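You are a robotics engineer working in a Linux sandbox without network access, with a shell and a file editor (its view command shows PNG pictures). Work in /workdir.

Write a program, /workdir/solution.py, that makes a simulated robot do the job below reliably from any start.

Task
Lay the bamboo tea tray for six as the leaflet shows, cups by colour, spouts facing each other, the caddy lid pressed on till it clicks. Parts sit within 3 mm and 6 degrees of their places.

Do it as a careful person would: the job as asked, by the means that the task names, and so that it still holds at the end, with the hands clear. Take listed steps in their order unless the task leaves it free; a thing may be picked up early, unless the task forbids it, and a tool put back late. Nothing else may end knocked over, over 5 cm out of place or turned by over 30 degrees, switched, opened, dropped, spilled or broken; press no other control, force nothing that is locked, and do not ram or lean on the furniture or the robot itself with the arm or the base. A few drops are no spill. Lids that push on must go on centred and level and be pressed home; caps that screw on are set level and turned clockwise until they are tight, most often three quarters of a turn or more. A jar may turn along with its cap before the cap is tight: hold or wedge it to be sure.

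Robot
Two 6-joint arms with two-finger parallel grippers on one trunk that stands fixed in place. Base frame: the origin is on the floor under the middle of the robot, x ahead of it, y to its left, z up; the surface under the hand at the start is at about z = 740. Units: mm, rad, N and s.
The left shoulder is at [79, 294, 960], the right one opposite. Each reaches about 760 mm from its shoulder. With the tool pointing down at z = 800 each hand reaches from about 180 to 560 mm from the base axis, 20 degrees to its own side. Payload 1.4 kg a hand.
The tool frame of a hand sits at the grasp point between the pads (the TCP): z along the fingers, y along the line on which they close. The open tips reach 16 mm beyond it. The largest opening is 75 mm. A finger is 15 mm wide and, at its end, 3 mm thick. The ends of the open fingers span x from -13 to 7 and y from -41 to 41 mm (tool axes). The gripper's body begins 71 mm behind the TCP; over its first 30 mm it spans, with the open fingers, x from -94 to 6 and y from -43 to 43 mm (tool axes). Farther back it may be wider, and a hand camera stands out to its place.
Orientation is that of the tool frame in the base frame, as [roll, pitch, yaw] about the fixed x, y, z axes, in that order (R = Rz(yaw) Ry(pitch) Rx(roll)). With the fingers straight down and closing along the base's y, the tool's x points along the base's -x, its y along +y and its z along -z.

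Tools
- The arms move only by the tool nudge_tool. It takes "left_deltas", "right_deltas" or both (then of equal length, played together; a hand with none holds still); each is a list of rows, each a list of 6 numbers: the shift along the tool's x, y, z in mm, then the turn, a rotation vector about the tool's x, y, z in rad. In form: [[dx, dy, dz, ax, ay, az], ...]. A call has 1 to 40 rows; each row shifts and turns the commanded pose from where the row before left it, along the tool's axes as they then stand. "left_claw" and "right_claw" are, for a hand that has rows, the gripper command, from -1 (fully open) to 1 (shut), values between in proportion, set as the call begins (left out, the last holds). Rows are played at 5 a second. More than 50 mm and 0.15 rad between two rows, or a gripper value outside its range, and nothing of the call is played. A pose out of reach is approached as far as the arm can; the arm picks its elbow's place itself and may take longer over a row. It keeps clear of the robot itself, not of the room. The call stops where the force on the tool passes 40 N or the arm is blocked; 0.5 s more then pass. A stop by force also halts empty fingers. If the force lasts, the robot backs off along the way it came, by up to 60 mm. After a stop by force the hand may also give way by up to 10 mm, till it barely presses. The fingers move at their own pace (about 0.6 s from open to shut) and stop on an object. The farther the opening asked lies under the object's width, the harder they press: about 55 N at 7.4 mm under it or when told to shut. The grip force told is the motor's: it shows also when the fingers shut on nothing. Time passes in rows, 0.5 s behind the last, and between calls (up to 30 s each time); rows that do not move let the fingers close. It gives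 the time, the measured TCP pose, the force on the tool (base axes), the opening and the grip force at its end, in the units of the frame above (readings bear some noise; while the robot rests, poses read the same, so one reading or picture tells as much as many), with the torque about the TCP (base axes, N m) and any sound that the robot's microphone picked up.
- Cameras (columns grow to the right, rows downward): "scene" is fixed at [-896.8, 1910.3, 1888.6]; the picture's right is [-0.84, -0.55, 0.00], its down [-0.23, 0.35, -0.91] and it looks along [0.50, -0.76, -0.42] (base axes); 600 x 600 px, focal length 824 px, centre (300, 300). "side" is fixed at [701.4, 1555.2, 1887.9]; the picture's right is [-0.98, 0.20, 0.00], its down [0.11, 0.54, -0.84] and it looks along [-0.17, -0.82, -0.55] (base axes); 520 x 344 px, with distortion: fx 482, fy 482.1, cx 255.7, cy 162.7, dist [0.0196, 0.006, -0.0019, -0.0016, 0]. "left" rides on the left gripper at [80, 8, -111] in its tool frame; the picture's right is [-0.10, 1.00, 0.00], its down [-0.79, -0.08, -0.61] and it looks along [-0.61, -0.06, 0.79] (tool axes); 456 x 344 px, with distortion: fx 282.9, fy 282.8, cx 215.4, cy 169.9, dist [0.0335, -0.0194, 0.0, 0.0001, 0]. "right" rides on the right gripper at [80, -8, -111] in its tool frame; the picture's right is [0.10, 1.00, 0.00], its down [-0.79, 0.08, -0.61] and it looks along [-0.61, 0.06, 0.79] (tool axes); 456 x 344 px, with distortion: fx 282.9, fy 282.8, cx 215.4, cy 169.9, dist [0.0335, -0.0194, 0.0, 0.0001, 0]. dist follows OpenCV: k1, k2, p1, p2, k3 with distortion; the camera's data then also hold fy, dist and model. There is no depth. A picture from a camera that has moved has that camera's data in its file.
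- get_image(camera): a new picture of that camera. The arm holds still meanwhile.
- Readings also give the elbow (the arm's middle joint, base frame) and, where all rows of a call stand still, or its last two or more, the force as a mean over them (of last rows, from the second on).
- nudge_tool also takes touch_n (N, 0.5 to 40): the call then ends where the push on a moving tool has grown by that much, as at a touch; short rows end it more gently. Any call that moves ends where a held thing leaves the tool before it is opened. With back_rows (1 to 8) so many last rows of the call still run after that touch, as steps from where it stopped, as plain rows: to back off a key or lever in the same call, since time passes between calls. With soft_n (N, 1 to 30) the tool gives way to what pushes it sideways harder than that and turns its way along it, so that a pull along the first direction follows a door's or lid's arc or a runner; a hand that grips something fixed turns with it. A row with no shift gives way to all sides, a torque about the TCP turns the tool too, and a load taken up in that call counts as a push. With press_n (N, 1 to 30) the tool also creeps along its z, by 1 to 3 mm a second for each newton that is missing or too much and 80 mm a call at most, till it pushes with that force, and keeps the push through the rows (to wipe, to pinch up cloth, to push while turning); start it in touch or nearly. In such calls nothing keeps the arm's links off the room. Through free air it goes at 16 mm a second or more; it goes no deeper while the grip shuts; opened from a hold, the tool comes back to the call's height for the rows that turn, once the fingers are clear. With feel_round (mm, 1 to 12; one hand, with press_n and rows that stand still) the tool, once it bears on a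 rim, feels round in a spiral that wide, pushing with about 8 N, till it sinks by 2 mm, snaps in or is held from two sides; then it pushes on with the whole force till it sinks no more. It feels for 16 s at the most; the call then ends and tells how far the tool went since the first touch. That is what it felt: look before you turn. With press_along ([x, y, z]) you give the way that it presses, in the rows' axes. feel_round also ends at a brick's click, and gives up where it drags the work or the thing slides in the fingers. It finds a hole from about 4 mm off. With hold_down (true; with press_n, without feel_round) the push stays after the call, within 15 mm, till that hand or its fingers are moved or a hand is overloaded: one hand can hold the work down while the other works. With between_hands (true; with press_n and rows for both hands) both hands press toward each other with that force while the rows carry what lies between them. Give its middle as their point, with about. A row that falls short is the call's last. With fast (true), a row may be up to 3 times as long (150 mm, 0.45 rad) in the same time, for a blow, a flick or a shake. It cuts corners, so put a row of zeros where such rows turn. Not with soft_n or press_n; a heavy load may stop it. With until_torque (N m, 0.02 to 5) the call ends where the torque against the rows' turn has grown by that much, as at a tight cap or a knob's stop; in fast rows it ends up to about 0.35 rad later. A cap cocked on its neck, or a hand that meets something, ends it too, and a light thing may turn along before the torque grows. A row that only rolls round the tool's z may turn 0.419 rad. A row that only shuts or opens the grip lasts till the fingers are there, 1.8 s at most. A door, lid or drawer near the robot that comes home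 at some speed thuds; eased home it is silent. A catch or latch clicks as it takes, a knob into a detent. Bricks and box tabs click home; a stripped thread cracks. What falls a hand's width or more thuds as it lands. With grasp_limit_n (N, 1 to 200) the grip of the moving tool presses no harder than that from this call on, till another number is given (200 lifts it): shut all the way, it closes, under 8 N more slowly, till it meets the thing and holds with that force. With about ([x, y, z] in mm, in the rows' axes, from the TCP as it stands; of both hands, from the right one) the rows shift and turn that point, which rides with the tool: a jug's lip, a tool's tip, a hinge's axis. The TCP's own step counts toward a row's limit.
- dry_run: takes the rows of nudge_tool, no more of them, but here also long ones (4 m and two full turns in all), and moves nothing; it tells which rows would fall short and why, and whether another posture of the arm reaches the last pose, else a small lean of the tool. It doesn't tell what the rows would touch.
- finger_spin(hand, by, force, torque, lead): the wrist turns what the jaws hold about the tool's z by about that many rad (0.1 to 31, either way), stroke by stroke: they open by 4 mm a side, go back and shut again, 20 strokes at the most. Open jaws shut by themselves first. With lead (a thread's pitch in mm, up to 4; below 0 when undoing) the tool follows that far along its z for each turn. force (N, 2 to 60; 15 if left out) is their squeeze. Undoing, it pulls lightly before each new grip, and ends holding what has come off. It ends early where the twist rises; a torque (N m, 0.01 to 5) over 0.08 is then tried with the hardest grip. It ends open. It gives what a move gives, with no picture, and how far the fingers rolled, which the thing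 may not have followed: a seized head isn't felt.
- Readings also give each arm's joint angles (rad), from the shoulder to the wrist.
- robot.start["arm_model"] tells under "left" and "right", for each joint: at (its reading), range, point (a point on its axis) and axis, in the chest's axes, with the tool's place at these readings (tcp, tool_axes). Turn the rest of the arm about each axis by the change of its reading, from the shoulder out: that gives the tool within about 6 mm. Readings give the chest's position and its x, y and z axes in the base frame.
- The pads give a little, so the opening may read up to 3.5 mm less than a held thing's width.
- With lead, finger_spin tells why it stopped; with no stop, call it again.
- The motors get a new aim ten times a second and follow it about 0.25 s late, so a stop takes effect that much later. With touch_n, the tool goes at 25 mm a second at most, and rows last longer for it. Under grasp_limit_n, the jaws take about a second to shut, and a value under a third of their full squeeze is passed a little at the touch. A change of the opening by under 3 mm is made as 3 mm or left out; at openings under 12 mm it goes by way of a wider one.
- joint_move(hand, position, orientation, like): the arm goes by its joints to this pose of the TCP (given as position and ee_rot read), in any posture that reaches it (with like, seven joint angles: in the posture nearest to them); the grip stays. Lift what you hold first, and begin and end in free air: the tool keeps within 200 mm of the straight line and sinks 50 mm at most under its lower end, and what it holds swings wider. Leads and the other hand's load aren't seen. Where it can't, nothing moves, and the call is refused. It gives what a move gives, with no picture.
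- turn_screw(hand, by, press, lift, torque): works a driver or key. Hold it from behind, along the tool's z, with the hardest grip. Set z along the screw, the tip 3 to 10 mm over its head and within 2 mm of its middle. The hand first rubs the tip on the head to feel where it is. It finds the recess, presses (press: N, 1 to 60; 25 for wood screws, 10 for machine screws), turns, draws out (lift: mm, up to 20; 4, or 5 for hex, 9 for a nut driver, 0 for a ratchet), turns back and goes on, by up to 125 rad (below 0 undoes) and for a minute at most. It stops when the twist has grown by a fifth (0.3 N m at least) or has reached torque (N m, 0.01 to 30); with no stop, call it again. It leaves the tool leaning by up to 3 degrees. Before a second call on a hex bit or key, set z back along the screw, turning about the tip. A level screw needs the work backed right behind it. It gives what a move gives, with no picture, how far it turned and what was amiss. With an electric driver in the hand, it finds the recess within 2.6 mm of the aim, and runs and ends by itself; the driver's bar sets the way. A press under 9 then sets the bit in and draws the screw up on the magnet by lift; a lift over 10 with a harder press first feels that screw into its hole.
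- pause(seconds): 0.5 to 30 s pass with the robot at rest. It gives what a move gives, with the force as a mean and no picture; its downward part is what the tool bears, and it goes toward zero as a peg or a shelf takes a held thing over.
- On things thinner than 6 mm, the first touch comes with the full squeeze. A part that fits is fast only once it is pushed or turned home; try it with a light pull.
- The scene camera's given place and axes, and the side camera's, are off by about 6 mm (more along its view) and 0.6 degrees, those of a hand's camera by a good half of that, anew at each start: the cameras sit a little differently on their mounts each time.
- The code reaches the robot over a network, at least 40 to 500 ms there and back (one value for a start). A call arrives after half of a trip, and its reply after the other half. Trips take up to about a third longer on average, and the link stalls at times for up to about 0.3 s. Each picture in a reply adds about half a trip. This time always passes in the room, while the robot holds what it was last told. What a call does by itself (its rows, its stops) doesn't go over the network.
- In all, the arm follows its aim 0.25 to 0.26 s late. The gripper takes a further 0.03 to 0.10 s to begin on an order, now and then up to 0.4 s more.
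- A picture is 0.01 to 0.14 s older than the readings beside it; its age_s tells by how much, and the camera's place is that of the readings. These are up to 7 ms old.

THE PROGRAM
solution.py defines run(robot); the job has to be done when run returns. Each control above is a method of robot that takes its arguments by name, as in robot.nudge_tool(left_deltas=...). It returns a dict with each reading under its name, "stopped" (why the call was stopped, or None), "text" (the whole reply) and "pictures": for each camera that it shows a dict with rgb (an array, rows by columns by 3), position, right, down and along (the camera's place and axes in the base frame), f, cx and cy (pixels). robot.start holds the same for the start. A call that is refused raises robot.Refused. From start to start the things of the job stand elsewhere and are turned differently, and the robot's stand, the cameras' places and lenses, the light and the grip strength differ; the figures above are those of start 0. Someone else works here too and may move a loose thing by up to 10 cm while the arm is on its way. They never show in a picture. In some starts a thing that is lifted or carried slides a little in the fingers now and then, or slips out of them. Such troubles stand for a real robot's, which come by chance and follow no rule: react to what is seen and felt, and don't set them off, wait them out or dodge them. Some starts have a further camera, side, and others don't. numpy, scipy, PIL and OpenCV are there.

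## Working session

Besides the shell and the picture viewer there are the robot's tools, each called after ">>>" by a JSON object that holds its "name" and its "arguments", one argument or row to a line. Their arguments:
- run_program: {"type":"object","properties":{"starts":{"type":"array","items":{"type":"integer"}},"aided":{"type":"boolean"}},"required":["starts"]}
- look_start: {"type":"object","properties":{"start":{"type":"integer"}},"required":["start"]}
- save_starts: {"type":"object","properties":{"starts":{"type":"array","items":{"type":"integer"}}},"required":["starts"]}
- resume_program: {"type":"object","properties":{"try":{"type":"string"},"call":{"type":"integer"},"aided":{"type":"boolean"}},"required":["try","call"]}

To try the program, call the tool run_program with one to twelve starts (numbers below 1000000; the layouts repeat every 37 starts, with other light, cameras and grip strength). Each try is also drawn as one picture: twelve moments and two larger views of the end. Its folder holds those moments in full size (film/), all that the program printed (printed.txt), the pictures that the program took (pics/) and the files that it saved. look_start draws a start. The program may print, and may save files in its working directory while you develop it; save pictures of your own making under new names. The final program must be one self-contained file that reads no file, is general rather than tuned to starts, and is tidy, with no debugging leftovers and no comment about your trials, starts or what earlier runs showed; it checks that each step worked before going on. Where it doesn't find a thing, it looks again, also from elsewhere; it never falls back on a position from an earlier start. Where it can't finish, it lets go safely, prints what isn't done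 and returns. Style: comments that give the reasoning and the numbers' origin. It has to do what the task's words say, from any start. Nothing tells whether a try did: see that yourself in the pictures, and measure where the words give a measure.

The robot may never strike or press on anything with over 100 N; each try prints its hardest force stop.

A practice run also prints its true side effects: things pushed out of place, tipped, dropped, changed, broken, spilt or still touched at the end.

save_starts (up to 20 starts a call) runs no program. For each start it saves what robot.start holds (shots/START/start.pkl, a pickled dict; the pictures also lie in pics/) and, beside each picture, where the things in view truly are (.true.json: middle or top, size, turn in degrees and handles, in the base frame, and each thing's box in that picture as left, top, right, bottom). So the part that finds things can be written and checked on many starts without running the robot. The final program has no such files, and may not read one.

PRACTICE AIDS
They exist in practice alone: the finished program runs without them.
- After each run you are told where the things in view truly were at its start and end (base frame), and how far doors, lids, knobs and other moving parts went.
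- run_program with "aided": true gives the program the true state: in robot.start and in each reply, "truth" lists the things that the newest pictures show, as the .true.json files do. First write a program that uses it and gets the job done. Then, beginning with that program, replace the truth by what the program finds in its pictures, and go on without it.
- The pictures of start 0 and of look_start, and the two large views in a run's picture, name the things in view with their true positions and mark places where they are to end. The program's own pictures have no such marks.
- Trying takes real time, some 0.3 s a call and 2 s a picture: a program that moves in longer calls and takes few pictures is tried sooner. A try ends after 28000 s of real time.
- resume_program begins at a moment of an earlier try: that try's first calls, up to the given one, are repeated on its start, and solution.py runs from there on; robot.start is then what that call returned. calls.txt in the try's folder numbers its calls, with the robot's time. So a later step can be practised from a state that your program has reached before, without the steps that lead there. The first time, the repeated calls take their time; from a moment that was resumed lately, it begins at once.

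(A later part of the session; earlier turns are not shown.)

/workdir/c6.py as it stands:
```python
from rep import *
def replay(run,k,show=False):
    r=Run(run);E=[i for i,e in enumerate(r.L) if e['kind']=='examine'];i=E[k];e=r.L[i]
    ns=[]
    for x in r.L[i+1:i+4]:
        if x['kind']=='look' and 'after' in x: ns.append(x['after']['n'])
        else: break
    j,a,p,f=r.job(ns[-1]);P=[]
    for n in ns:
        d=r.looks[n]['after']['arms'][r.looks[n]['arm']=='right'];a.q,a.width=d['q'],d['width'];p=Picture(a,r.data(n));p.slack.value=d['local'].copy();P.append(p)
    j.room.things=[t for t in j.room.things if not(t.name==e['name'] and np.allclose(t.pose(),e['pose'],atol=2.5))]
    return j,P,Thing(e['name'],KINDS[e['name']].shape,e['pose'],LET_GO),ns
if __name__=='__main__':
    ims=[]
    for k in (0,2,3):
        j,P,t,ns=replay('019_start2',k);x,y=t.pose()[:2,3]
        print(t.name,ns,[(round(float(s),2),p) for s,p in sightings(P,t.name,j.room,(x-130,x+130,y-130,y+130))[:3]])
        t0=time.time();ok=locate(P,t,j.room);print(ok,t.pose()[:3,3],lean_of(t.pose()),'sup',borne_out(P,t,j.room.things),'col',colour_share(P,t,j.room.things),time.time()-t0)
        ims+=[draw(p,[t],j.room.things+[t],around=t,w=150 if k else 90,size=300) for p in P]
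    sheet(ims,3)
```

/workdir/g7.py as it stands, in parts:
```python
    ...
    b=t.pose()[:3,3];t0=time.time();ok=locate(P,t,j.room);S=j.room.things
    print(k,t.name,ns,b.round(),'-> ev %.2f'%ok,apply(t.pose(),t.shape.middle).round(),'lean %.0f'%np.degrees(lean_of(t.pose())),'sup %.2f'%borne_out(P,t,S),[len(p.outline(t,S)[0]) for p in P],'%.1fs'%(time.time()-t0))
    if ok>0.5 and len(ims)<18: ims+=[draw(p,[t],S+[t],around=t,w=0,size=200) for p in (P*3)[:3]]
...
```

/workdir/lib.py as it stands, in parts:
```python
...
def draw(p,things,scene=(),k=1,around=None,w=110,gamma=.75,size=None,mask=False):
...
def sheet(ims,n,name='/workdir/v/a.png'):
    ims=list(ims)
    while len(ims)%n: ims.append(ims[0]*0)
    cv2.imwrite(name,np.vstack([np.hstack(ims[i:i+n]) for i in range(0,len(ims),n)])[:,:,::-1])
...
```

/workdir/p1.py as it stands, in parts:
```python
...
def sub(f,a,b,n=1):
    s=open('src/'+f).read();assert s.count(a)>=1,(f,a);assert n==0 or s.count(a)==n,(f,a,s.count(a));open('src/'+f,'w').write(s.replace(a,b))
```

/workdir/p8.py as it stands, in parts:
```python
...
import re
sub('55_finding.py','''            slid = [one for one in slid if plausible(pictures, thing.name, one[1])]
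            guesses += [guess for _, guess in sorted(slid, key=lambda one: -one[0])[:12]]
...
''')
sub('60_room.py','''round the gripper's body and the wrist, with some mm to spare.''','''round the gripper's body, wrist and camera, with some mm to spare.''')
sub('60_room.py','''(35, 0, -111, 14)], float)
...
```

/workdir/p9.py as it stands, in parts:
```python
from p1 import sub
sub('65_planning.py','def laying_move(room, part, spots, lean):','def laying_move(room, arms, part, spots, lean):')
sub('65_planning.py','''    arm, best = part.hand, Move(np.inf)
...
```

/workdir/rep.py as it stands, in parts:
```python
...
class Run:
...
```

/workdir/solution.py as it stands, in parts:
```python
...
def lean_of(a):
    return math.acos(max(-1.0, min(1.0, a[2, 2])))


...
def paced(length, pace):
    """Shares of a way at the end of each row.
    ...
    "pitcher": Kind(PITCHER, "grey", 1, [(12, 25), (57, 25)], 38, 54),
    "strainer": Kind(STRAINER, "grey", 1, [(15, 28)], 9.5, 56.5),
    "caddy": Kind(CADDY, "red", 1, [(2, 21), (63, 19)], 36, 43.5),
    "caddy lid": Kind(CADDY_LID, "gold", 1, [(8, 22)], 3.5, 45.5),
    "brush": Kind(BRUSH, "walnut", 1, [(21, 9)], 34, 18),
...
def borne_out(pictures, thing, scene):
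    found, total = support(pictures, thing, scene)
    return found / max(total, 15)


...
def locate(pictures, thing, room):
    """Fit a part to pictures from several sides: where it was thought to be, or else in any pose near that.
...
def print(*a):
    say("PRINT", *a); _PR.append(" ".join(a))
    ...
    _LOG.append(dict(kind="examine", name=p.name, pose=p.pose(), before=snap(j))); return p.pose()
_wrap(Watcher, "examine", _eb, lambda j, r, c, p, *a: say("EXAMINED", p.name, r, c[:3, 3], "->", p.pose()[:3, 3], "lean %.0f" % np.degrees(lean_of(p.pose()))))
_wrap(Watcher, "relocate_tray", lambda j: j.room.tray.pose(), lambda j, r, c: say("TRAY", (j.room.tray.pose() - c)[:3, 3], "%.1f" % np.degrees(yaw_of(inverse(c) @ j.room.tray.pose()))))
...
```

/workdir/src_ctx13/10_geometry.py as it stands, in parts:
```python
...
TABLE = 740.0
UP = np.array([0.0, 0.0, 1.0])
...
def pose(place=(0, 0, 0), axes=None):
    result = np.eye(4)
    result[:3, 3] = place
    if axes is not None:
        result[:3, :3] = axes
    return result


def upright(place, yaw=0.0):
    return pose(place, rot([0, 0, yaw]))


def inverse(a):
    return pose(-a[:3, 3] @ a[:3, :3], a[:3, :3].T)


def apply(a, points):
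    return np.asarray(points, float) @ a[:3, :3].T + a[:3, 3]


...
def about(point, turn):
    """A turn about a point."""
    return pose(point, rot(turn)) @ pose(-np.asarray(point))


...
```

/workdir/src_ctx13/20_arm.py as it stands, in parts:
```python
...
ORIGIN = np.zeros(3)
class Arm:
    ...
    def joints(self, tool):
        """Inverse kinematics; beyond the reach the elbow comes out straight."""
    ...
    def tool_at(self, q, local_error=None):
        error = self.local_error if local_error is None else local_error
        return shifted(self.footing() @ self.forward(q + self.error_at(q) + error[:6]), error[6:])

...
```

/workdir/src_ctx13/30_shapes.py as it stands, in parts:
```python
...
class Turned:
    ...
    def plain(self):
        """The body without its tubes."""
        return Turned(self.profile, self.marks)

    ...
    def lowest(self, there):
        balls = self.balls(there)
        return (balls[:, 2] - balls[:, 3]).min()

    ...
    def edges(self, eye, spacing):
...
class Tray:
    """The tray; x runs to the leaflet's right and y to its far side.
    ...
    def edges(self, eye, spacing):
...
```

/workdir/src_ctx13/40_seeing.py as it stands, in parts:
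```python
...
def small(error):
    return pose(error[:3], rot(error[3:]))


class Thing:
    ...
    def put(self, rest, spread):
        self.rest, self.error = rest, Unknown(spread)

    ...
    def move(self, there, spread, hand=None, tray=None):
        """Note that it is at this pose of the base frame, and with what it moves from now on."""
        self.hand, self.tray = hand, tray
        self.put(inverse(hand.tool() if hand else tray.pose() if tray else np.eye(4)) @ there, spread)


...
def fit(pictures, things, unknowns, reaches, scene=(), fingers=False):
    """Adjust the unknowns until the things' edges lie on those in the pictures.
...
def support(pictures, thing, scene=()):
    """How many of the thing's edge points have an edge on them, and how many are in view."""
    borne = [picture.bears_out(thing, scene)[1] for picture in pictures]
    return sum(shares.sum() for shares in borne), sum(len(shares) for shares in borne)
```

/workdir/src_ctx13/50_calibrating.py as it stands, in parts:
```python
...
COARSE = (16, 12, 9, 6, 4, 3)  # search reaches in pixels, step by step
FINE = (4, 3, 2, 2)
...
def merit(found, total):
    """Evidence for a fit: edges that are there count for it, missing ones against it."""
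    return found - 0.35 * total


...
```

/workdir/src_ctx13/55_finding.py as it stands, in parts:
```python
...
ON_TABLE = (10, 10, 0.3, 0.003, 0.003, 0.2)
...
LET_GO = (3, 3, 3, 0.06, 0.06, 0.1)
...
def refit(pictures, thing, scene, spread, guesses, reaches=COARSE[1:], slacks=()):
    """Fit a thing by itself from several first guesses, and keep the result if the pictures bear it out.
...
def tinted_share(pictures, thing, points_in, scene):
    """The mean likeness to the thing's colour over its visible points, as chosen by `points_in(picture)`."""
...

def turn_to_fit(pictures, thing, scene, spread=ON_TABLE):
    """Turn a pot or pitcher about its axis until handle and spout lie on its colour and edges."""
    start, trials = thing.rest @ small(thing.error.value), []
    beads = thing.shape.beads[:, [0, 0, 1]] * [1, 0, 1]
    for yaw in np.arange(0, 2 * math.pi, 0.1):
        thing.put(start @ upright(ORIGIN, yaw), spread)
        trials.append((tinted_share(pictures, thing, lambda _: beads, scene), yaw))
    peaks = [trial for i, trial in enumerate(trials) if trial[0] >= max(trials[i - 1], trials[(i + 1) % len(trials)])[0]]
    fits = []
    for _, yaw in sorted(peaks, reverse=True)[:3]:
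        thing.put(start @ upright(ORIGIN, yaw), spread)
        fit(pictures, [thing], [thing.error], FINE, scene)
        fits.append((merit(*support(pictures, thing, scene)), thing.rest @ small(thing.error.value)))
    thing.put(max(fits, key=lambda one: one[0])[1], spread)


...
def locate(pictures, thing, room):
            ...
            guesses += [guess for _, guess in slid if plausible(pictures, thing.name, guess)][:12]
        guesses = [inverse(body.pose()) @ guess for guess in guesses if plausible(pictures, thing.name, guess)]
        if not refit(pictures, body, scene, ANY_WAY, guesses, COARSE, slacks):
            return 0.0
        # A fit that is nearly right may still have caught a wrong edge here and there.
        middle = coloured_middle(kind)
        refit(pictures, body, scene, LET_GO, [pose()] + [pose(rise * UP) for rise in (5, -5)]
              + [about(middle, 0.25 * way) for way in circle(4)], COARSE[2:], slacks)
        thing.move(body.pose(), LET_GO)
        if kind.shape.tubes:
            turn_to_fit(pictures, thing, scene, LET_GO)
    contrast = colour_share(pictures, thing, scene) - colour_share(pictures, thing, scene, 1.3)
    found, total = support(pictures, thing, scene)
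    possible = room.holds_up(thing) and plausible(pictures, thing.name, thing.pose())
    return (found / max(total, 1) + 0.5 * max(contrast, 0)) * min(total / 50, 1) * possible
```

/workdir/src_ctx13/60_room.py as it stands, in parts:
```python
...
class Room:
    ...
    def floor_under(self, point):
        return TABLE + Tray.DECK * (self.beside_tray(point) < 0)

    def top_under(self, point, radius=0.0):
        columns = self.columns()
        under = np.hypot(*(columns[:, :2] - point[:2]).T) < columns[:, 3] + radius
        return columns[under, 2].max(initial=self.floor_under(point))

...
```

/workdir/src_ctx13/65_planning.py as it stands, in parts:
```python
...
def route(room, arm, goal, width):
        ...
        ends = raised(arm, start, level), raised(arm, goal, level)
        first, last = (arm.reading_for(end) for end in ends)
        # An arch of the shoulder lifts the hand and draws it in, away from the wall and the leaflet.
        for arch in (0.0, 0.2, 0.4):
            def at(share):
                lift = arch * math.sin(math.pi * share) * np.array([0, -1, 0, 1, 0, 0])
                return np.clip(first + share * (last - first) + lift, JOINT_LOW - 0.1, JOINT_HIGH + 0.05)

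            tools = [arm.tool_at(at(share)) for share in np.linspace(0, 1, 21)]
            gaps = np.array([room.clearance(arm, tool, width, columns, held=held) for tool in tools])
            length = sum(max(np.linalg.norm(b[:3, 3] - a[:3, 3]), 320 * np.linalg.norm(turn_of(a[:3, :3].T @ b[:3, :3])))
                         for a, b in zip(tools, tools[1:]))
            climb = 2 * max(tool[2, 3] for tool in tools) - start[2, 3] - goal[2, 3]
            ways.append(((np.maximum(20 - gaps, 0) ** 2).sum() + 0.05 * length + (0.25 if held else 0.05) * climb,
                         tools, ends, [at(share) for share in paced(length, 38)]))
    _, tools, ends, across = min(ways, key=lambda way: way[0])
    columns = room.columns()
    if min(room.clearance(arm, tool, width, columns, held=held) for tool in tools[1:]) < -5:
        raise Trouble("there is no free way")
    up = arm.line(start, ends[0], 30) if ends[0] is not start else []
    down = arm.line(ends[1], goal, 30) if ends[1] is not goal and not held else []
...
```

```bash
cd /workdir; grep -n "RECESSES\|DECK, \|HOLDER" src/30_shapes.py | head; cat > e1.py <<'E'
from p1 import sub
sub('55_finding.py','''        thing.move(body.pose(), LET_GO)
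        if kind.shape.tubes:
            turn_to_fit(pictures, thing, scene, LET_GO)
''','''        thing.move(body.pose(), LET_GO)
    if kind.shape.tubes:
        turn_to_fit(pictures, thing, scene, LET_GO)
    # The rim of a disc that lies upside down passes for that of an upright one, only lower than it could lie.
    sunk = room.floor_under(thing.pose()[:3, 3]) - thing.pose()[2, 3]
    if sunk > 3.5 and kind.shape.height < kind.shape.radius and not room.at_recess(thing.pose()[:3, 3]):
        flip = pose(sunk * UP) @ about(kind.shape.middle, [math.pi, 0, 0])
        refit(pictures, thing, scene, LYING, [flip], COARSE[2:], slacks)
''')
sub('55_finding.py','''    for _, yaw in sorted(peaks, reverse=True)[:3]:
''','''    for yaw in [0, math.pi] + [yaw for _, yaw in sorted(peaks, reverse=True)[:3]]:
''')
sub('60_room.py','''    def top_under(self''','''    def at_recess(self, point):
        place = apply(inverse(self.tray.pose()), point)
        return any(math.dist(place[:2], recess[:2]) < 20 for recess in Tray.RECESSES)

    def top_under(self''')
sub('65_planning.py','''            tools = [arm.tool_at(at(share)) for share in np.linspace(0, 1, 21)]
''','''            joints = np.array([at(share) for share in np.linspace(0, 1, 21)])
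            tools = [arm.tool_at(q) for q in joints]
''')
sub('65_planning.py','''            climb = 2 * max''','''            # Turned by over 0.07 rad a row, the loaded shoulder lags behind the other joints and the hand runs low.
            pace = 38 / max(1, 350 * np.abs(np.diff(joints[:, 1])).max() * 30 / length)
            climb = 2 * max''')
E
echo
```

```text
145:    RIM_WIDTH, RIM, DECK, FLOOR, SKIRT = 6.1, 24.9, 22.0, 16.2, 17.7
147:    RECESSES = np.array([(-84, 82, 22.45), (30, 82, 19.45), (115, 102, 22.45),
150:    HOLDER = (118.0, 44.0)
169:        for x, y, radius in self.RECESSES:
174:            for part, height, way in ((ring[facing < -0.3], self.DECK, 1), (ring[facing < -0.3], self.FLOOR, -1),
175:                                      (ring[facing > 0.05], self.DECK, -1)):
```

```bash
cd /workdir; python3 - <<'E'
s=open('e1.py').read()
i=s.index("sub('65_planning.py','''            tools")
s=s[:i]+'''sub('65_planning.py',"""            tools = [arm.tool_at(at(share)) for share in np.linspace(0, 1, 21)]
""","""            joints = np.array([at(share) for share in np.linspace(0, 1, 21)])
            tools = [arm.tool_at(q) for q in joints]
""")
sub('65_planning.py',"""            climb = 2 * max""","""            # At over 0.07 rad a row the loaded shoulder lags behind the other joints, and the hand runs low.
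            rows = max(length / 38, 20 * np.abs(np.diff(joints[:, 1])).max() / 0.07)
            climb = 2 * max""")
sub('65_planning.py',"paced(length, 38)","paced(38 * rows, 38)")
'''
open('e1.py','w').write(s)
E
python3 e1.py; ./build.sh; cat > t2.py <<'E'
from c6 import *
import sys,glob,os
import solution as S
for run in sys.argv[1:]:
    r=Run(run);E=[e for e in r.L if e['kind']=='examine'];ims=[]
    for k,e in enumerate(E):
        if e['name'] not in ('teapot','pitcher','stand','strainer','caddy lid'): continue
        try: j,P,t,ns=replay(run,k)
        except Exception as ex: continue
        b=t.pose();t0=time.time();ok=locate(P,t,j.room);Sc=j.room.things
        a=t.pose()
        print(run,k,t.name,'ev %.2f'%ok,a[:3,3].round(),'lean %.0f'%np.degrees(lean_of(a)),'x-axis',a[:3,0].round(1) if t.shape.tubes else '',b[:3,0].round(1) if t.shape.tubes else '','sup %.2f'%borne_out(P,t,Sc),'%.1fs'%(time.time()-t0),flush=True)
E
head -12 rep.py; (timeout 560 python3 t2.py 031_start38 031_start39 031_start46 > o1.txt 2>&1 &  timeout 560 python3 t2.py 031_start42 031_start53 031_start40 > o2.txt 2>&1; wait); cat o1.txt o2.txt
```

```text
2622 solution.py
# development: rebuild a job's state at a logged look
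from lib import *
_src=open('/workdir/devdrv.py').read();exec(_src[_src.index('def snap(j)'):_src.index('def _wrap(')]);_T={'n':0,'t':0}
class Run:
    def __init__(s,name):
        s.dir=glob.glob(f'/workdir/runs/{name}')[0];s.L=pickle.load(open(s.dir+'/log.pkl','rb'))
        s.looks={e['after']['n']:e for e in s.L if e['kind']=='look' and 'after' in e}
        calls=[int(l.split()[0]) for l in open(s.dir+'/calls.txt') if 'get_image' in l]
        fs=sorted((f for f in glob.glob(s.dir+'/pics/*.json') if '/000_' not in f and 'true' not in f),key=lambda f:int(os.path.basename(f).split('_')[0]))
        s.files=dict(zip(calls,fs))
    def data(s,n):
        d=json.load(open(s.files[n]));d['rgb']=np.ascontiguousarray(cv2.imread(s.files[n][:-4]+'png')[:,:,::-1]);return d
031_start38 2 strainer ev 1.03 [ 302. -432.  743.] lean 5 x-axis   sup 0.72 3.3s
031_start38 3 strainer ev 1.12 [ 303. -442.  760.] lean 178 x-axis   sup 0.71 1.0s
031_start38 4 strainer ev 1.22 [457. -85. 808.] lean 0 x-axis   sup 0.82 0.2s
031_start38 6 caddy lid ev 1.35 [ 554. -423.  740.] lean 1 x-axis   sup 0.86 1.6s
031_start38 7 caddy lid ev 1.36 [ 554. -423.  740.] lean 1 x-axis   sup 0.87 0.1s
031_start38 8 caddy lid ev 1.33 [ 558. -424.  740.] lean 1 x-axis   sup 0.84 1.5s
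031_start38 13 strainer ev 1.26 [457. -86. 807.] lean 5 x-axis   sup 0.85 0.1s
031_start38 16 stand ev 0.99 [ 398. -289.  741.] lean 1 x-axis   sup 0.75 2.5s
031_start39 0 teapot ev 1.04 [538. 185. 741.] lean 1 x-axis [ 0.5 -0.9 -0. ] [ 0.3 -1.  -0. ] sup 0.77 4.5s
031_start39 1 teapot ev 1.08 [540. 185. 739.] lean 0 x-axis [ 0.5 -0.9  0. ] [ 0.5 -0.9 -0. ] sup 0.80 1.0s
031_start39 7 stand ev 0.86 [429. 224. 741.] lean 3 x-axis   sup 0.65 5.9s
031_start39 8 stand ev 0.97 [430. 224. 740.] lean 2 x-axis   sup 0.70 0.2s
031_start39 9 caddy lid ev 1.41 [ 656. -301.  740.] lean 1 x-axis   sup 0.92 1.5s
031_start39 10 caddy lid ev 1.41 [ 656. -301.  740.] lean 1 x-axis   sup 0.92 0.1s
031_start39 13 stand ev 1.33 [612. 163. 756.] lean 180 x-axis   sup 0.89 5.3s
031_start39 14 stand ev 1.35 [612. 162. 756.] lean 180 x-axis   sup 0.91 0.3s
031_start39 15 stand ev 1.30 [413.  52. 778.] lean 180 x-axis   sup 0.91 5.4s
031_start39 16 stand ev 1.31 [413.  52. 778.] lean 179 x-axis   sup 0.93 0.2s
031_start39 18 stand ev 0.95 [438.  74. 756.] lean 1 x-axis   sup 0.70 0.1s
031_start39 21 stand ev 0.96 [428.  68. 755.] lean 0 x-axis   sup 0.68 6.5s
031_start46 0 teapot ev 1.18 [393. 381. 741.] lean 0 x-axis [ 1.  -0.2 -0. ] [ 0.9 -0.3 -0. ] sup 0.89 2.0s
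031_start46 3 pitcher ev 1.19 [ 467. -368.  752.] lean 39 x-axis [ 0.8 -0.2 -0.6] [-1.   0.3 -0.1] sup 0.74 1.9s
031_start46 4 pitcher ev 1.23 [ 467. -369.  751.] lean 39 x-axis [-0.8  0.1  0.6] [ 0.8 -0.2 -0.6] sup 0.77 0.5s
031_start46 5 pitcher ev 0.82 [509. -35. 756.] lean 2 x-axis [ 0.2 -1.   0. ] [-0.  1.  0.] sup 0.74 1.2s
031_start46 6 caddy lid ev 1.12 [ 562. -243.  739.] lean 1 x-axis   sup 0.75 2.0s
031_start46 7 caddy lid ev 1.13 [ 562. -243.  738.] lean 2 x-axis   sup 0.68 0.1s
031_start46 8 caddy lid ev 1.13 [ 478. -359.  752.] lean 174 x-axis   sup 0.68 1.2s
031_start46 17 stand ev 1.07 [413. 138. 766.] lean 1 x-axis   sup 0.80 1.8s
031_start46 18 stand ev 1.08 [413. 138. 767.] lean 0 x-axis   sup 0.82 0.1s
031_start46 22 caddy lid ev 1.18 [373. -60. 761.] lean 5 x-axis   sup 0.73 0.2s
031_start42 0 teapot ev 1.13 [429. 135. 772.] lean 91 x-axis [-0.  0.  1.] [ 0.6 -0.8 -0. ] sup 0.69 3.1s
031_start42 1 teapot ev 1.16 [430. 135. 771.] lean 91 x-axis [-0.   0.2  1. ] [ 0.  0. -1.] sup 0.76 0.9s
031_start42 2 stand ev 1.05 [353.  83. 740.] lean 0 x-axis   sup 0.79 2.5s
031_start42 3 teapot ev 0.96 [482.  60. 770.] lean 97 x-axis [-0.   0.1  1. ] [-0.7 -0.7 -0. ] sup 0.63 5.8s
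031_start42 4 teapot ev 0.95 [455. 116. 770.] lean 90 x-axis [-0.9 -0.3  0.1] [ 0.8  0.3 -0.5] sup 0.60 4.8s
031_start42 5 pitcher ev 0.00 [ 629. -210.  792.] lean 130 x-axis [-0.6  0.3  0.7] [-0.2  1.  -0. ] sup 0.58 6.5s
031_start42 6 pitcher ev 1.28 [ 438. -260.  769.] lean 64 x-axis [-0.7  0.1  0.7] [ 0.2 -0.4 -0.9] sup 0.80 0.8s
031_start42 9 stand ev 1.06 [347.  77. 740.] lean 0 x-axis   sup 0.81 1.9s
031_start42 11 pitcher ev 0.97 [ 452. -125.  775.] lean 40 x-axis [-0.2 -0.8  0.5] [0. 1. 0.] sup 0.54 6.9s
031_start42 12 pitcher ev 1.01 [ 450. -128.  779.] lean 44 x-axis [-0.3 -0.8  0.6] [-0.2 -0.8  0.5] sup 0.58 6.9s
031_start42 13 strainer ev 0.44 [ 464. -131.  766.] lean 14 x-axis   sup 0.41 2.8s
031_start42 14 strainer ev 0.59 [730. 268. 773.] lean 102 x-axis   sup 0.43 4.9s
031_start42 15 strainer ev 0.00 [638. 223. 740.] lean 0 x-axis   sup 0.12 5.1s
031_start42 16 strainer ev 0.00 [665. 259. 740.] lean 0 x-axis   sup 0.06 3.7s
031_start42 17 strainer ev 0.00 [ 743. -221.  740.] lean 0 x-axis   sup 0.15 0.4s
031_start42 18 strainer ev 0.99 [214. 191. 772.] lean 128 x-axis   sup 0.54 2.9s
031_start42 19 strainer ev 1.05 [222. 189. 762.] lean 109 x-axis   sup 0.56 0.8s
031_start42 20 pitcher ev 0.84 [ 472. -102.  783.] lean 88 x-axis [-0. -0. -1.] [ 1.   0.3 -0. ] sup 0.47 4.4s
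031_start42 21 pitcher ev 1.16 [ 458. -134.  756.] lean 1 x-axis [-0. -1. -0.] [1. 0. 0.] sup 0.87 3.6s
031_start42 22 pitcher ev 1.25 [ 458. -134.  756.] lean 0 x-axis [-0. -1. -0.] [-0. -1. -0.] sup 0.88 0.6s
031_start42 23 strainer ev 0.00 [222. 189. 754.] lean 108 x-axis   sup 0.03 0.3s
031_start42 24 strainer ev 1.35 [403. -56. 762.] lean 2 x-axis   sup 0.86 1.0s
031_start42 25 caddy lid ev 1.40 [ 593. -399.  741.] lean 0 x-axis   sup 0.91 0.1s
031_start42 26 stand ev 1.06 [264.  81. 740.] lean 0 x-axis   sup 0.78 1.2s
031_start42 27 stand ev 1.11 [265.  81. 740.] lean 1 x-axis   sup 0.83 0.1s
031_start53 0 teapot ev 1.19 [413. 152. 770.] lean 90 x-axis [-0.5  0.   0.9] [ 1. -0.  0.] sup 0.75 2.4s
031_start53 1 teapot ev 1.12 [413. 152. 771.] lean 91 x-axis [-0.5  0.   0.9] [-0.5  0.   0.9] sup 0.70 0.7s
031_start53 2 teapot ev 1.11 [414. 151. 770.] lean 91 x-axis [-0.4 -0.   0.9] [-0.5  0.   0.9] sup 0.70 0.7s
031_start53 3 teapot ev 1.14 [413. 150. 770.] lean 91 x-axis [-0.4 -0.1  0.9] [-0.4 -0.   0.9] sup 0.76 1.9s
031_start53 4 teapot ev 1.06 [404. -69. 762.] lean 0 x-axis [-0.6  0.8 -0. ] [0.9 0.5 0. ] sup 0.84 1.3s
031_start53 5 stand ev 1.11 [346. 162. 741.] lean 0 x-axis   sup 0.81 1.1s
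031_start53 6 pitcher ev 1.25 [ 556. -283.  740.] lean 0 x-axis [-0.9  0.3 -0. ] [-1.   0.3  0. ] sup 0.85 1.5s
031_start53 7 pitcher ev 1.29 [ 556. -283.  740.] lean 0 x-axis [-0.9  0.3 -0. ] [-0.9  0.3 -0. ] sup 0.90 0.6s
031_start53 8 strainer ev 1.30 [ 356. -435.  739.] lean 1 x-axis   sup 0.81 1.0s
031_start53 19 stand ev 1.13 [372. 164. 741.] lean 0 x-axis   sup 0.82 1.0s
031_start53 20 stand ev 1.12 [372. 164. 741.] lean 1 x-axis   sup 0.82 0.1s
031_start40 0 teapot ev 1.18 [469. 396. 740.] lean 0 x-axis [1.  0.2 0. ] [1.  0.3 0. ] sup 0.91 0.6s
031_start40 3 pitcher ev 1.18 [ 473. -264.  741.] lean 0 x-axis [-0.9  0.4  0. ] [-0.8  0.6  0. ] sup 0.79 2.1s
031_start40 4 pitcher ev 1.17 [ 473. -264.  741.] lean 0 x-axis [-0.9  0.3 -0. ] [-0.9  0.4  0. ] sup 0.82 0.5s
031_start40 5 strainer ev 1.21 [ 344. -403.  740.] lean 2 x-axis   sup 0.71 0.6s
```

```bash
cd /workdir; rm -f v/a.png; cat > t3.py <<'E'
from c6 import *
import sys
ims=[]
for run,k in (('031_start53',1),('031_start42',1),('031_start42',4),('031_start46',4)):
    j,P,t,ns=replay(run,k);ok=locate(P,t,j.room);S=j.room.things
    print(run,k,t.pose()[:3,0].round(2),t.shape.lowest(t.pose()))
    ims+=[draw(p,[t],S+[t],around=t,w=0,size=300) for p in (P*3)[:3]]
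sheet(ims,6)
E
python3 t3.py
```

```text
031_start53 1 [-0.5   0.01  0.87] 720.2306331250181
031_start42 1 [-0.02  0.17  0.99] 713.9348879737648
031_start42 4 [-0.93 -0.33  0.14] 740.515432615261
031_start46 4 [-0.76  0.15  0.63] 740.1211827509192
```

View /workdir/v/a.png

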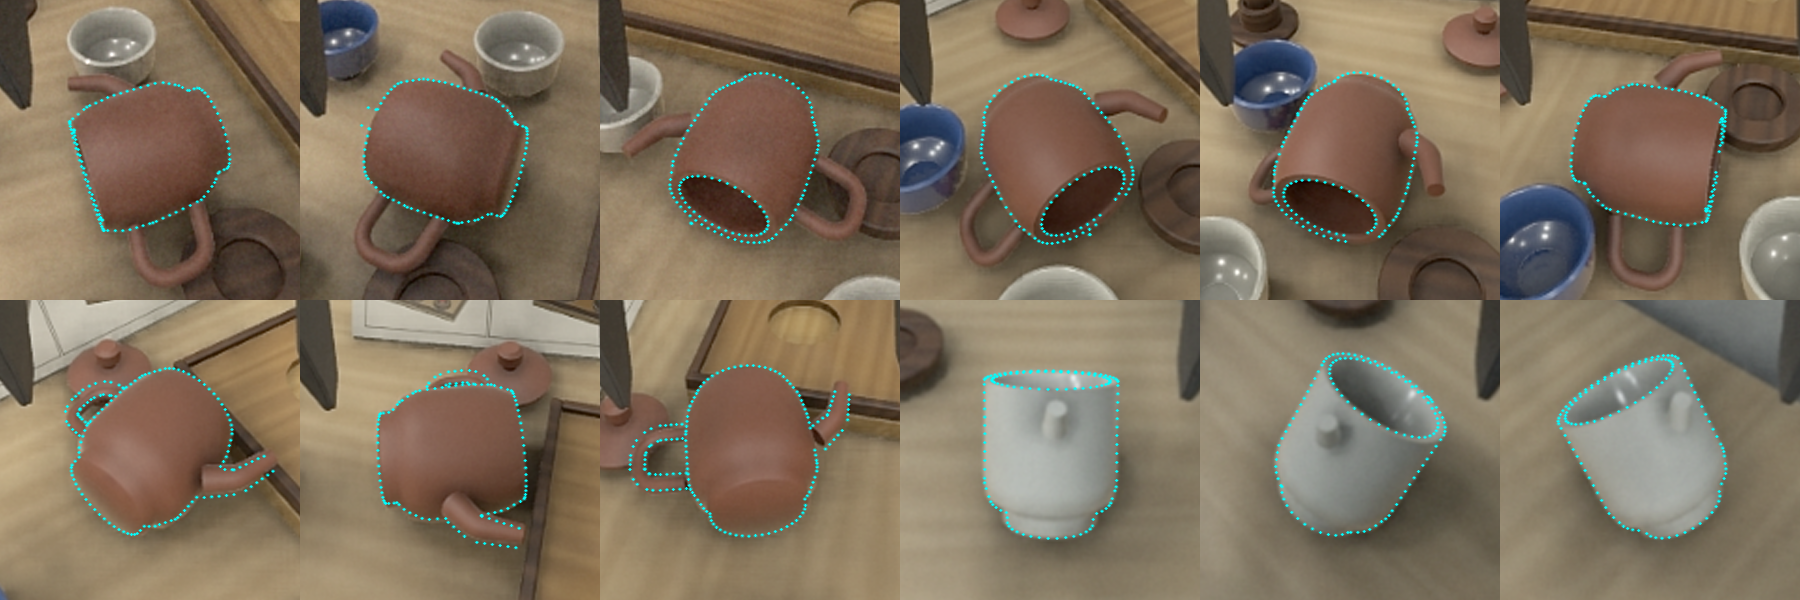

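```bash
cd /workdir; rm -f v/a.png; cat > e2.py <<'E'
from p1 import sub
sub('55_finding.py','''def turn_to_fit(pictures, thing, scene, spread=ON_TABLE):
    """Turn a pot or pitcher about its axis until handle and spout lie on its colour and edges."""''',
'''def turn_to_fit(pictures, thing, scene, spread=ON_TABLE, floor=TABLE):
    """Turn a pot or pitcher about its axis until handle and spout lie on its colour and edges, and above the floor."""''')
sub('55_finding.py','''    beads = thing.shape.beads[:, [0, 0, 1]] * [1, 0, 1]
''','''    beads, floor = thing.shape.beads[:, [0, 0, 1]] * [1, 0, 1], min(floor, thing.shape.plain().lowest(thing.pose())) - 3
''')
sub('55_finding.py','''        trials.append((tinted_share(pictures, thing, lambda _: beads, scene), yaw))
''','''        trials.append((tinted_share(pictures, thing, lambda _: beads, scene) - (thing.shape.lowest(thing.pose()) < floor), yaw))
''')
sub('55_finding.py','''    for yaw in [0, math.pi] + [yaw for _, yaw in sorted(peaks, reverse=True)[:3]]:
''','''    for yaw in [yaw for share, yaw in sorted(peaks, reverse=True)[:4] if share >= 0]:
''')
sub('55_finding.py','''        turn_to_fit(pictures, thing, scene, LET_GO)
''','''        turn_to_fit(pictures, thing, scene, LET_GO, room.floor_under(thing.pose()[:3, 3]))
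''')
E
python3 e2.py; ./build.sh; python3 t3.py
```

```text
2622 solution.py
031_start53 1 [ 0.99 -0.    0.16] 740.6144355588244
031_start42 1 [-0.03 -0.87  0.5 ] 740.0979001323724
031_start42 4 [-0.93 -0.33  0.14] 740.515432615261
031_start46 4 [-0.73  0.31  0.61] 740.1466731800322
```

View /workdir/v/a.png

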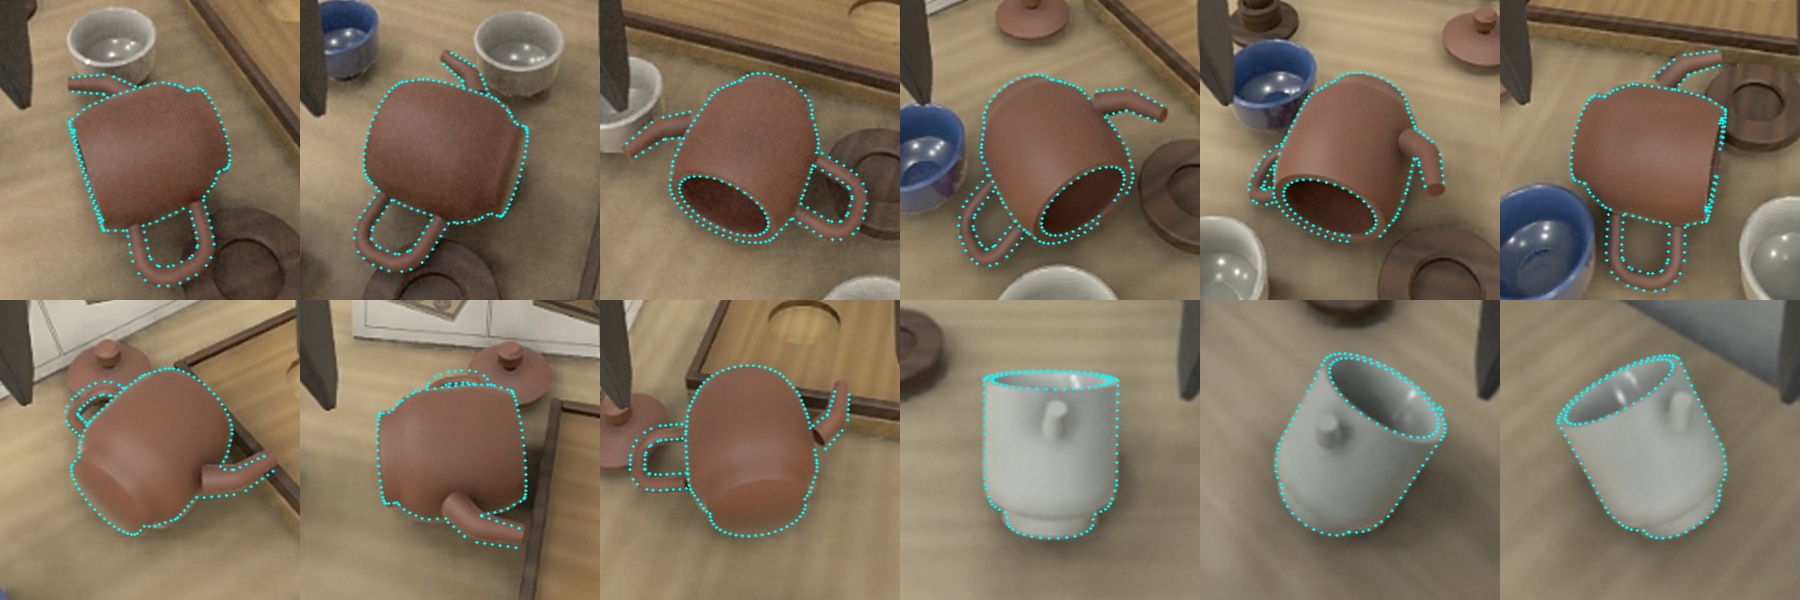

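```bash
cd /workdir; cat > t4.py <<'E'
from c6 import *
import sys,glob,os,lib
G=locate.__globals__
def ttf(pictures, thing, scene, spread=ON_TABLE, floor=TABLE):
    start, trials = thing.rest @ small(thing.error.value), []
    beads, floor = thing.shape.beads[:, [0, 0, 1]] * [1, 0, 1], min(floor, thing.shape.plain().lowest(thing.pose())) - 3
    for yaw in np.arange(0, 2 * math.pi, 0.1):
        thing.put(start @ upright(ORIGIN, yaw), spread)
        trials.append((tinted_share(pictures, thing, lambda _: beads, scene) - (thing.shape.lowest(thing.pose()) < floor), yaw))
    peaks = [trial for i, trial in enumerate(trials) if trial[0] >= max(trials[i - 1], trials[(i + 1) % len(trials)])[0]]
    fits = [];txt=''
    for share, yaw in [(9,0),(9,math.pi)]+[p for p in sorted(peaks, reverse=True)[:4] if p[0]>=0]:
        thing.put(start @ upright(ORIGIN, yaw), spread)
        fit(pictures, [thing], [thing.error], FINE, scene)
        f,t=support(pictures, thing, scene)
        fits.append((merit(f,t), thing.rest @ small(thing.error.value)))
        txt+=' | %.1f c%.2f m%.0f/%d'%(yaw,share,merit(f,t),t)
    print('   ',txt)
    thing.put(max(fits, key=lambda one: one[0])[1], spread)
G['turn_to_fit']=ttf
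for d in sys.argv[1:]:
  for run in sorted(glob.glob('runs/'+d+'_*')):
    run=run[5:]
    try: r=Run(run)
    except Exception: continue
    E=[e for e in r.L if e['kind']=='examine']
    for k,e in enumerate(E):
        if e['name'] not in ('teapot','pitcher'): continue
        try: j,P,t,ns=replay(run,k)
        except Exception as ex: continue
        if lean_of(t.pose())>0.3: continue
        ok=locate(P,t,j.room);a=t.pose()
        print(run,k,t.name,'ev %.2f'%ok,a[:3,3].round(),'lean %.0f'%np.degrees(lean_of(a)),flush=True)
E
(timeout 500 python3 t4.py 031 > o1.txt 2>&1 &  timeout 500 python3 t4.py 030 029 028 027 > o2.txt 2>&1; wait); cat o1.txt o2.txt | cut -c1-190
```

```text
     | 0.0 c9.00 m96/432 | 3.1 c9.00 m103/412 | 5.2 c0.84 m180/427 | 2.1 c0.42 m121/432 | 1.7 c0.24 m114/438 | 3.3 c0.22 m106/398
031_start39 0 teapot ev 1.04 [538. 185. 741.] lean 1
     | 0.0 c9.00 m207/459 | 3.1 c9.00 m143/456 | 0.0 c0.87 m207/459 | 3.2 c0.52 m143/457 | 2.9 c0.24 m123/454 | 0.3 c0.22 m120/441
031_start39 1 teapot ev 1.08 [540. 185. 739.] lean 0
     | 0.0 c9.00 m255/451 | 3.1 c9.00 m179/443 | 0.0 c0.91 m255/451 | 3.1 c0.57 m177/442 | 0.3 c0.22 m157/443 | 2.4 c0.18 m147/451
031_start40 0 teapot ev 1.18 [469. 396. 740.] lean 0
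     | 0.0 c9.00 m145/340 | 3.1 c9.00 m135/372 | 0.7 c0.96 m155/349 | 6.1 c0.42 m142/328 | 3.9 c0.39 m130/362 | 3.5 c0.34 m137/370
031_start40 3 pitcher ev 1.18 [ 473. -264.  741.] lean 0
     | 0.0 c9.00 m185/396 | 3.1 c9.00 m156/417 | 0.0 c0.98 m185/396 | 3.1 c0.38 m155/413 | 1.0 c0.34 m153/399 | 2.6 c0.33 m159/428
031_start40 4 pitcher ev 1.17 [ 473. -264.  741.] lean 0
     | 0.0 c9.00 m73/218 | 3.1 c9.00 m74/215 | 2.1 c0.66 m106/281 | 4.2 c0.61 m72/255 | 1.0 c0.36 m63/266 | 1.2 c0.35 m70/304
031_start42 0 teapot ev 1.14 [429. 135. 772.] lean 91
     | 0.0 c9.00 m28/118 | 3.1 c9.00 m31/109 | 5.2 c0.87 m30/86 | 2.1 c0.82 m29/86
031_start42 3 teapot ev 0.96 [482.  60. 770.] lean 97
     | 0.0 c9.00 m51/228 | 3.1 c9.00 m51/227 | 0.4 c0.82 m50/239 | 3.7 c0.80 m51/248 | 2.4 c0.74 m56/252 | 5.8 c0.73 m49/243
031_start42 5 pitcher ev 0.00 [ 629. -210.  792.] lean 130
     | 0.0 c9.00 m62/396 | 3.1 c9.00 m59/372 | 2.5 c0.86 m64/341 | 2.2 c0.86 m63/345 | 5.6 c0.78 m58/356 | 5.8 c0.77 m60/368
031_start42 11 pitcher ev 0.97 [ 452. -125.  775.] lean 40
     | 0.0 c9.00 m30/243 | 3.1 c9.00 m23/211 | 0.9 c1.00 m23/208 | 4.1 c0.89 m26/214 | 5.4 c0.33 m21/300 | 5.6 c0.33 m13/298
031_start42 20 pitcher ev 0.84 [ 472. -102.  783.] lean 88
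     | 0.0 c9.00 m131/311 | 3.1 c9.00 m133/296 | 4.7 c0.93 m161/313 | 3.1 c0.62 m138/302 | 3.3 c0.59 m140/297 | 2.3 c0.45 m140/312
031_start42 21 pitcher ev 1.16 [ 458. -134.  756.] lean 1
     | 0.0 c9.00 m222/418 | 3.1 c9.00 m171/425 | 0.0 c0.99 m222/418 | 4.8 c0.48 m169/393 | 5.0 c0.48 m171/391 | 5.6 c0.40 m173/395
031_start42 22 pitcher ev 1.25 [ 458. -134.  756.] lean 0
     | 0.0 c9.00 m152/459 | 3.1 c9.00 m161/450 | 0.1 c0.86 m249/458 | 3.2 c0.53 m173/451 | 3.9 c0.17 m141/446 | 0.7 c0.16 m134/453
031_start46 0 teapot ev 1.18 [393. 381. 741.] lean 0
     | 0.0 c9.00 m129/342 | 3.1 c9.00 m131/334 | 6.1 c1.00 m133/338 | 2.8 c0.99 m132/336
031_start46 3 pitcher ev 1.19 [ 467. -368.  752.] lean 39
     | 0.0 c9.00 m46/199 | 3.1 c9.00 m49/179 | 3.3 c0.81 m72/183 | 2.0 c0.29 m46/148 | 0.7 c0.21 m44/186 | 0.2 c0.20 m39/201
031_start46 5 pitcher ev 0.82 [509. -35. 756.] lean 2
     | 0.0 c9.00 m46/158 | 3.1 c9.00 m49/143 | 2.1 c0.85 m50/128 | 4.5 c0.83 m77/180 | 5.3 c0.76 m49/132
031_start53 0 teapot ev 1.13 [413. 152. 770.] lean 90
     | 0.0 c9.00 m125/434 | 3.1 c9.00 m130/428 | 1.6 c0.80 m228/462 | 4.7 c0.44 m143/460 | 2.2 c0.21 m124/440 | 3.3 c0.19 m131/428
031_start53 4 teapot ev 1.06 [404. -69. 762.] lean 0
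     | 0.0 c9.00 m158/380 | 3.1 c9.00 m159/368 | 2.9 c0.92 m178/358 | 6.0 c0.42 m159/384 | 1.9 c0.42 m155/348 | 5.7 c0.36 m155/369
031_start53 6 pitcher ev 1.25 [ 556. -283.  740.] lean 0
     | 0.0 c9.00 m216/394 | 3.1 c9.00 m187/413 | 0.0 c0.95 m216/394 | 3.1 c0.42 m184/412 | 5.4 c0.39 m184/414 | 2.6 c0.33 m177/425
031_start53 7 pitcher ev 1.29 [ 556. -283.  740.] lean 0
     | 0.0 c9.00 m83/291 | 3.1 c9.00 m32/293 | 0.0 c0.83 m83/291 | 3.2 c0.45 m41/281 | 0.4 c0.17 m22/296 | 0.8 c0.13 m16/271
030_start18 3 teapot ev 0.89 [532.  90. 756.] lean 3
     | 0.0 c9.00 m195/367 | 3.1 c9.00 m146/343 | 0.0 c0.83 m195/367 | 3.1 c0.69 m148/342 | 3.8 c0.27 m142/359 | 0.7 c0.20 m124/390
030_start19 0 teapot ev 1.19 [458. 356. 740.] lean 0
     | 0.0 c9.00 m242/445 | 3.1 c9.00 m175/438 | 0.0 c0.88 m242/445 | 3.1 c0.60 m181/437 | 0.4 c0.23 m152/447 | 5.8 c0.19 m141/458
030_start19 1 teapot ev 1.19 [458. 356. 740.] lean 0
     | 0.0 c9.00 m72/184 | 3.1 c9.00 m71/182 | 5.9 c0.94 m76/188 | 0.0 c0.82 m72/184 | 2.6 c0.52 m68/201 | 3.3 c0.34 m70/186
030_start4 2 pitcher ev 1.08 [ 716. -261.  741.] lean 0
     | 0.0 c9.00 m73/180 | 3.1 c9.00 m68/180 | 5.9 c0.90 m72/184 | 6.1 c0.86 m73/181 | 2.5 c0.53 m70/204 | 3.1 c0.36 m71/183
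030_start4 3 pitcher ev 1.09 [ 716. -261.  740.] lean 0
     | 0.0 c9.00 m34/185 | 3.1 c9.00 m32/174 | 5.8 c0.75 m56/175 | 2.7 c0.44 m34/156 | 2.2 c0.18 m32/137 | 0.9 c0.10 m28/175
030_start4 4 pitcher ev 0.76 [540. -31. 756.] lean 1
     | 0.0 c9.00 m1/105 | 3.1 c9.00 m6/105 | 0.7 c0.99 m7/93 | 3.8 c0.91 m8/110 | 5.5 c0.91 m2/132 | 1.9 c0.81 m10/95
030_start4 5 pitcher ev 0.80 [ 653. -130.  797.] lean 124
     | 0.0 c9.00 m10/95 | 3.1 c9.00 m7/93 | 1.1 c0.91 m11/71 | 2.4 c0.76 m12/87 | 5.3 c0.71 m10/72 | 4.2 c0.70 m10/73
030_start4 6 pitcher ev 0.00 [678. 220. 743.] lean 19
030_start4 7 pitcher ev 0.00 [659. 190. 740.] lean 0
     | 0.0 c9.00 m12/63 | 3.1 c9.00 m11/66 | 3.4 c1.00 m10/62 | 4.1 c1.00 m11/62 | 0.5 c1.00 m10/64 | 0.3 c0.99 m11/63
030_start4 8 pitcher ev 0.69 [758. 278. 746.] lean 24
030_start4 10 pitcher ev 0.00 [371. 271. 740.] lean 0
030_start4 11 pitcher ev 0.00 [389. 364. 740.] lean 0
     | 0.0 c9.00 m4/319 | 3.1 c9.00 m4/295 | 0.2 c0.45 m7/322 | 0.6 c0.39 m9/328 | 0.9 c0.36 m12/296 | 5.8 c0.32 m14/273
030_start4 12 pitcher ev 0.46 [550. -42. 818.] lean 130
030_start4 13 pitcher ev 0.00 [296. 352. 740.] lean 0
030_start4 14 pitcher ev 0.00 [275. 268. 740.] lean 0
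     | 0.0 c9.00 m11/29 | 3.1 c9.00 m17/45 | 0.6 c1.01 m17/38 | 1.4 c0.99 m11/24 | 1.2 c0.99 m12/25 | 5.4 c0.99 m11/24
030_start4 15 pitcher ev 0.00 [767. 214. 763.] lean 80
030_start4 16 pitcher ev 0.00 [680. 154. 740.] lean 0
     | 0.0 c9.00 m20/129 | 3.1 c9.00 m24/117 | 4.2 c0.87 m23/124 | 0.1 c0.73 m21/122 | 1.2 c0.54 m29/133 | 2.0 c0.53 m26/190
030_start4 17 pitcher ev 0.00 [664. 212. 750.] lean 40
030_start4 18 pitcher ev 0.00 [341. 313. 740.] lean 0
     | 0.0 c9.00 m140/387 | 3.1 c9.00 m144/374 | 1.0 c0.78 m179/394 | 4.1 c0.65 m152/379 | 3.4 c0.54 m150/362 | 3.6 c0.54 m148/371
030_start4 19 pitcher ev 1.08 [540. -30. 756.] lean 0
     | 0.0 c9.00 m98/385 | 3.1 c9.00 m98/386 | 5.4 c0.86 m172/377 | 2.3 c0.54 m120/389 | 2.6 c0.30 m114/396 | 5.7 c0.28 m119/381
028_start12 0 teapot ev 1.07 [556. 138. 740.] lean 0
     | 0.0 c9.00 m209/445 | 3.1 c9.00 m150/434 | 0.0 c0.90 m209/445 | 3.1 c0.56 m145/441 | 0.6 c0.19 m123/445 | 4.0 c0.18 m119/427
028_start12 1 teapot ev 1.12 [556. 138. 739.] lean 0
     | 0.0 c9.00 m39/105 | 3.1 c9.00 m46/118 | 2.1 c0.93 m71/176 | 4.1 c0.86 m43/111 | 0.7 c0.79 m43/117 | 1.6 c0.33 m38/148
028_start12 9 pitcher ev 1.02 [ 608. -349.  766.] lean 89
     | 0.0 c9.00 m76/296 | 3.1 c9.00 m79/261 | 4.9 c0.78 m151/370 | 4.2 c0.69 m82/281 | 1.0 c0.62 m78/289 | 1.3 c0.57 m87/334
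028_start13 0 teapot ev 1.13 [452. 148. 791.] lean 89
     | 0.0 c9.00 m145/393 | 3.1 c9.00 m142/410 | 2.4 c0.78 m217/429 | 5.6 c0.43 m151/428 | 5.3 c0.29 m144/443 | 0.1 c0.25 m147/390
028_start14 0 teapot ev 1.12 [464. 292. 740.] lean 0
     | 0.0 c9.00 m232/444 | 3.1 c9.00 m180/423 | 0.0 c0.80 m232/444 | 3.2 c0.50 m174/414 | 3.7 c0.25 m166/389 | 5.8 c0.22 m155/456
028_start14 1 teapot ev 1.16 [464. 292. 740.] lean 0
     | 0.0 c9.00 m97/407 | 3.1 c9.00 m101/395 | 5.8 c0.90 m183/402 | 2.7 c0.55 m120/412 | 1.9 c0.43 m104/428 | 4.0 c0.31 m127/407
028_start15 0 teapot ev 1.06 [530. 229. 740.] lean 0
     | 0.0 c9.00 m193/438 | 3.1 c9.00 m140/418 | 0.0 c0.88 m193/438 | 3.1 c0.55 m141/417 | 2.3 c0.35 m124/448 | 2.7 c0.28 m120/448
028_start15 1 teapot ev 1.07 [530. 229. 740.] lean 0
     | 0.0 c9.00 m37/94 | 3.1 c9.00 m41/90 | 0.8 c1.00 m43/85 | 4.1 c0.95 m47/90 | 5.5 c0.49 m31/121 | 2.1 c0.14 m35/121
028_start16 0 pitcher ev 1.28 [ 491. -398.  767.] lean 90
     | 0.0 c9.00 m167/416 | 3.1 c9.00 m178/408 | 6.0 c0.84 m212/418 | 2.9 c0.47 m175/411 | 3.3 c0.44 m169/405 | 4.0 c0.35 m172/388
028_start16 5 pitcher ev 1.20 [408. -93. 762.] lean 0
     | 0.0 c9.00 m184/421 | 3.1 c9.00 m182/411 | 6.2 c0.83 m219/424 | 3.1 c0.45 m180/414 | 3.5 c0.41 m178/411 | 3.7 c0.41 m177/409
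028_start16 6 pitcher ev 1.20 [408. -90. 762.] lean 1
     | 0.0 c9.00 m127/421 | 3.1 c9.00 m120/416 | 6.2 c0.67 m138/425 | 3.1 c0.42 m115/417 | 4.4 c0.40 m116/397 | 3.6 c0.38 m111/412
028_start16 7 pitcher ev 1.01 [413. -87. 763.] lean 4
     | 0.0 c9.00 m61/193 | 3.1 c9.00 m64/184 | 4.1 c0.99 m67/171 | 4.4 c0.99 m67/171 | 0.7 c0.71 m57/192 | 1.2 c0.64 m60/207
028_start17 2 pitcher ev 1.23 [ 524. -324.  768.] lean 89
```

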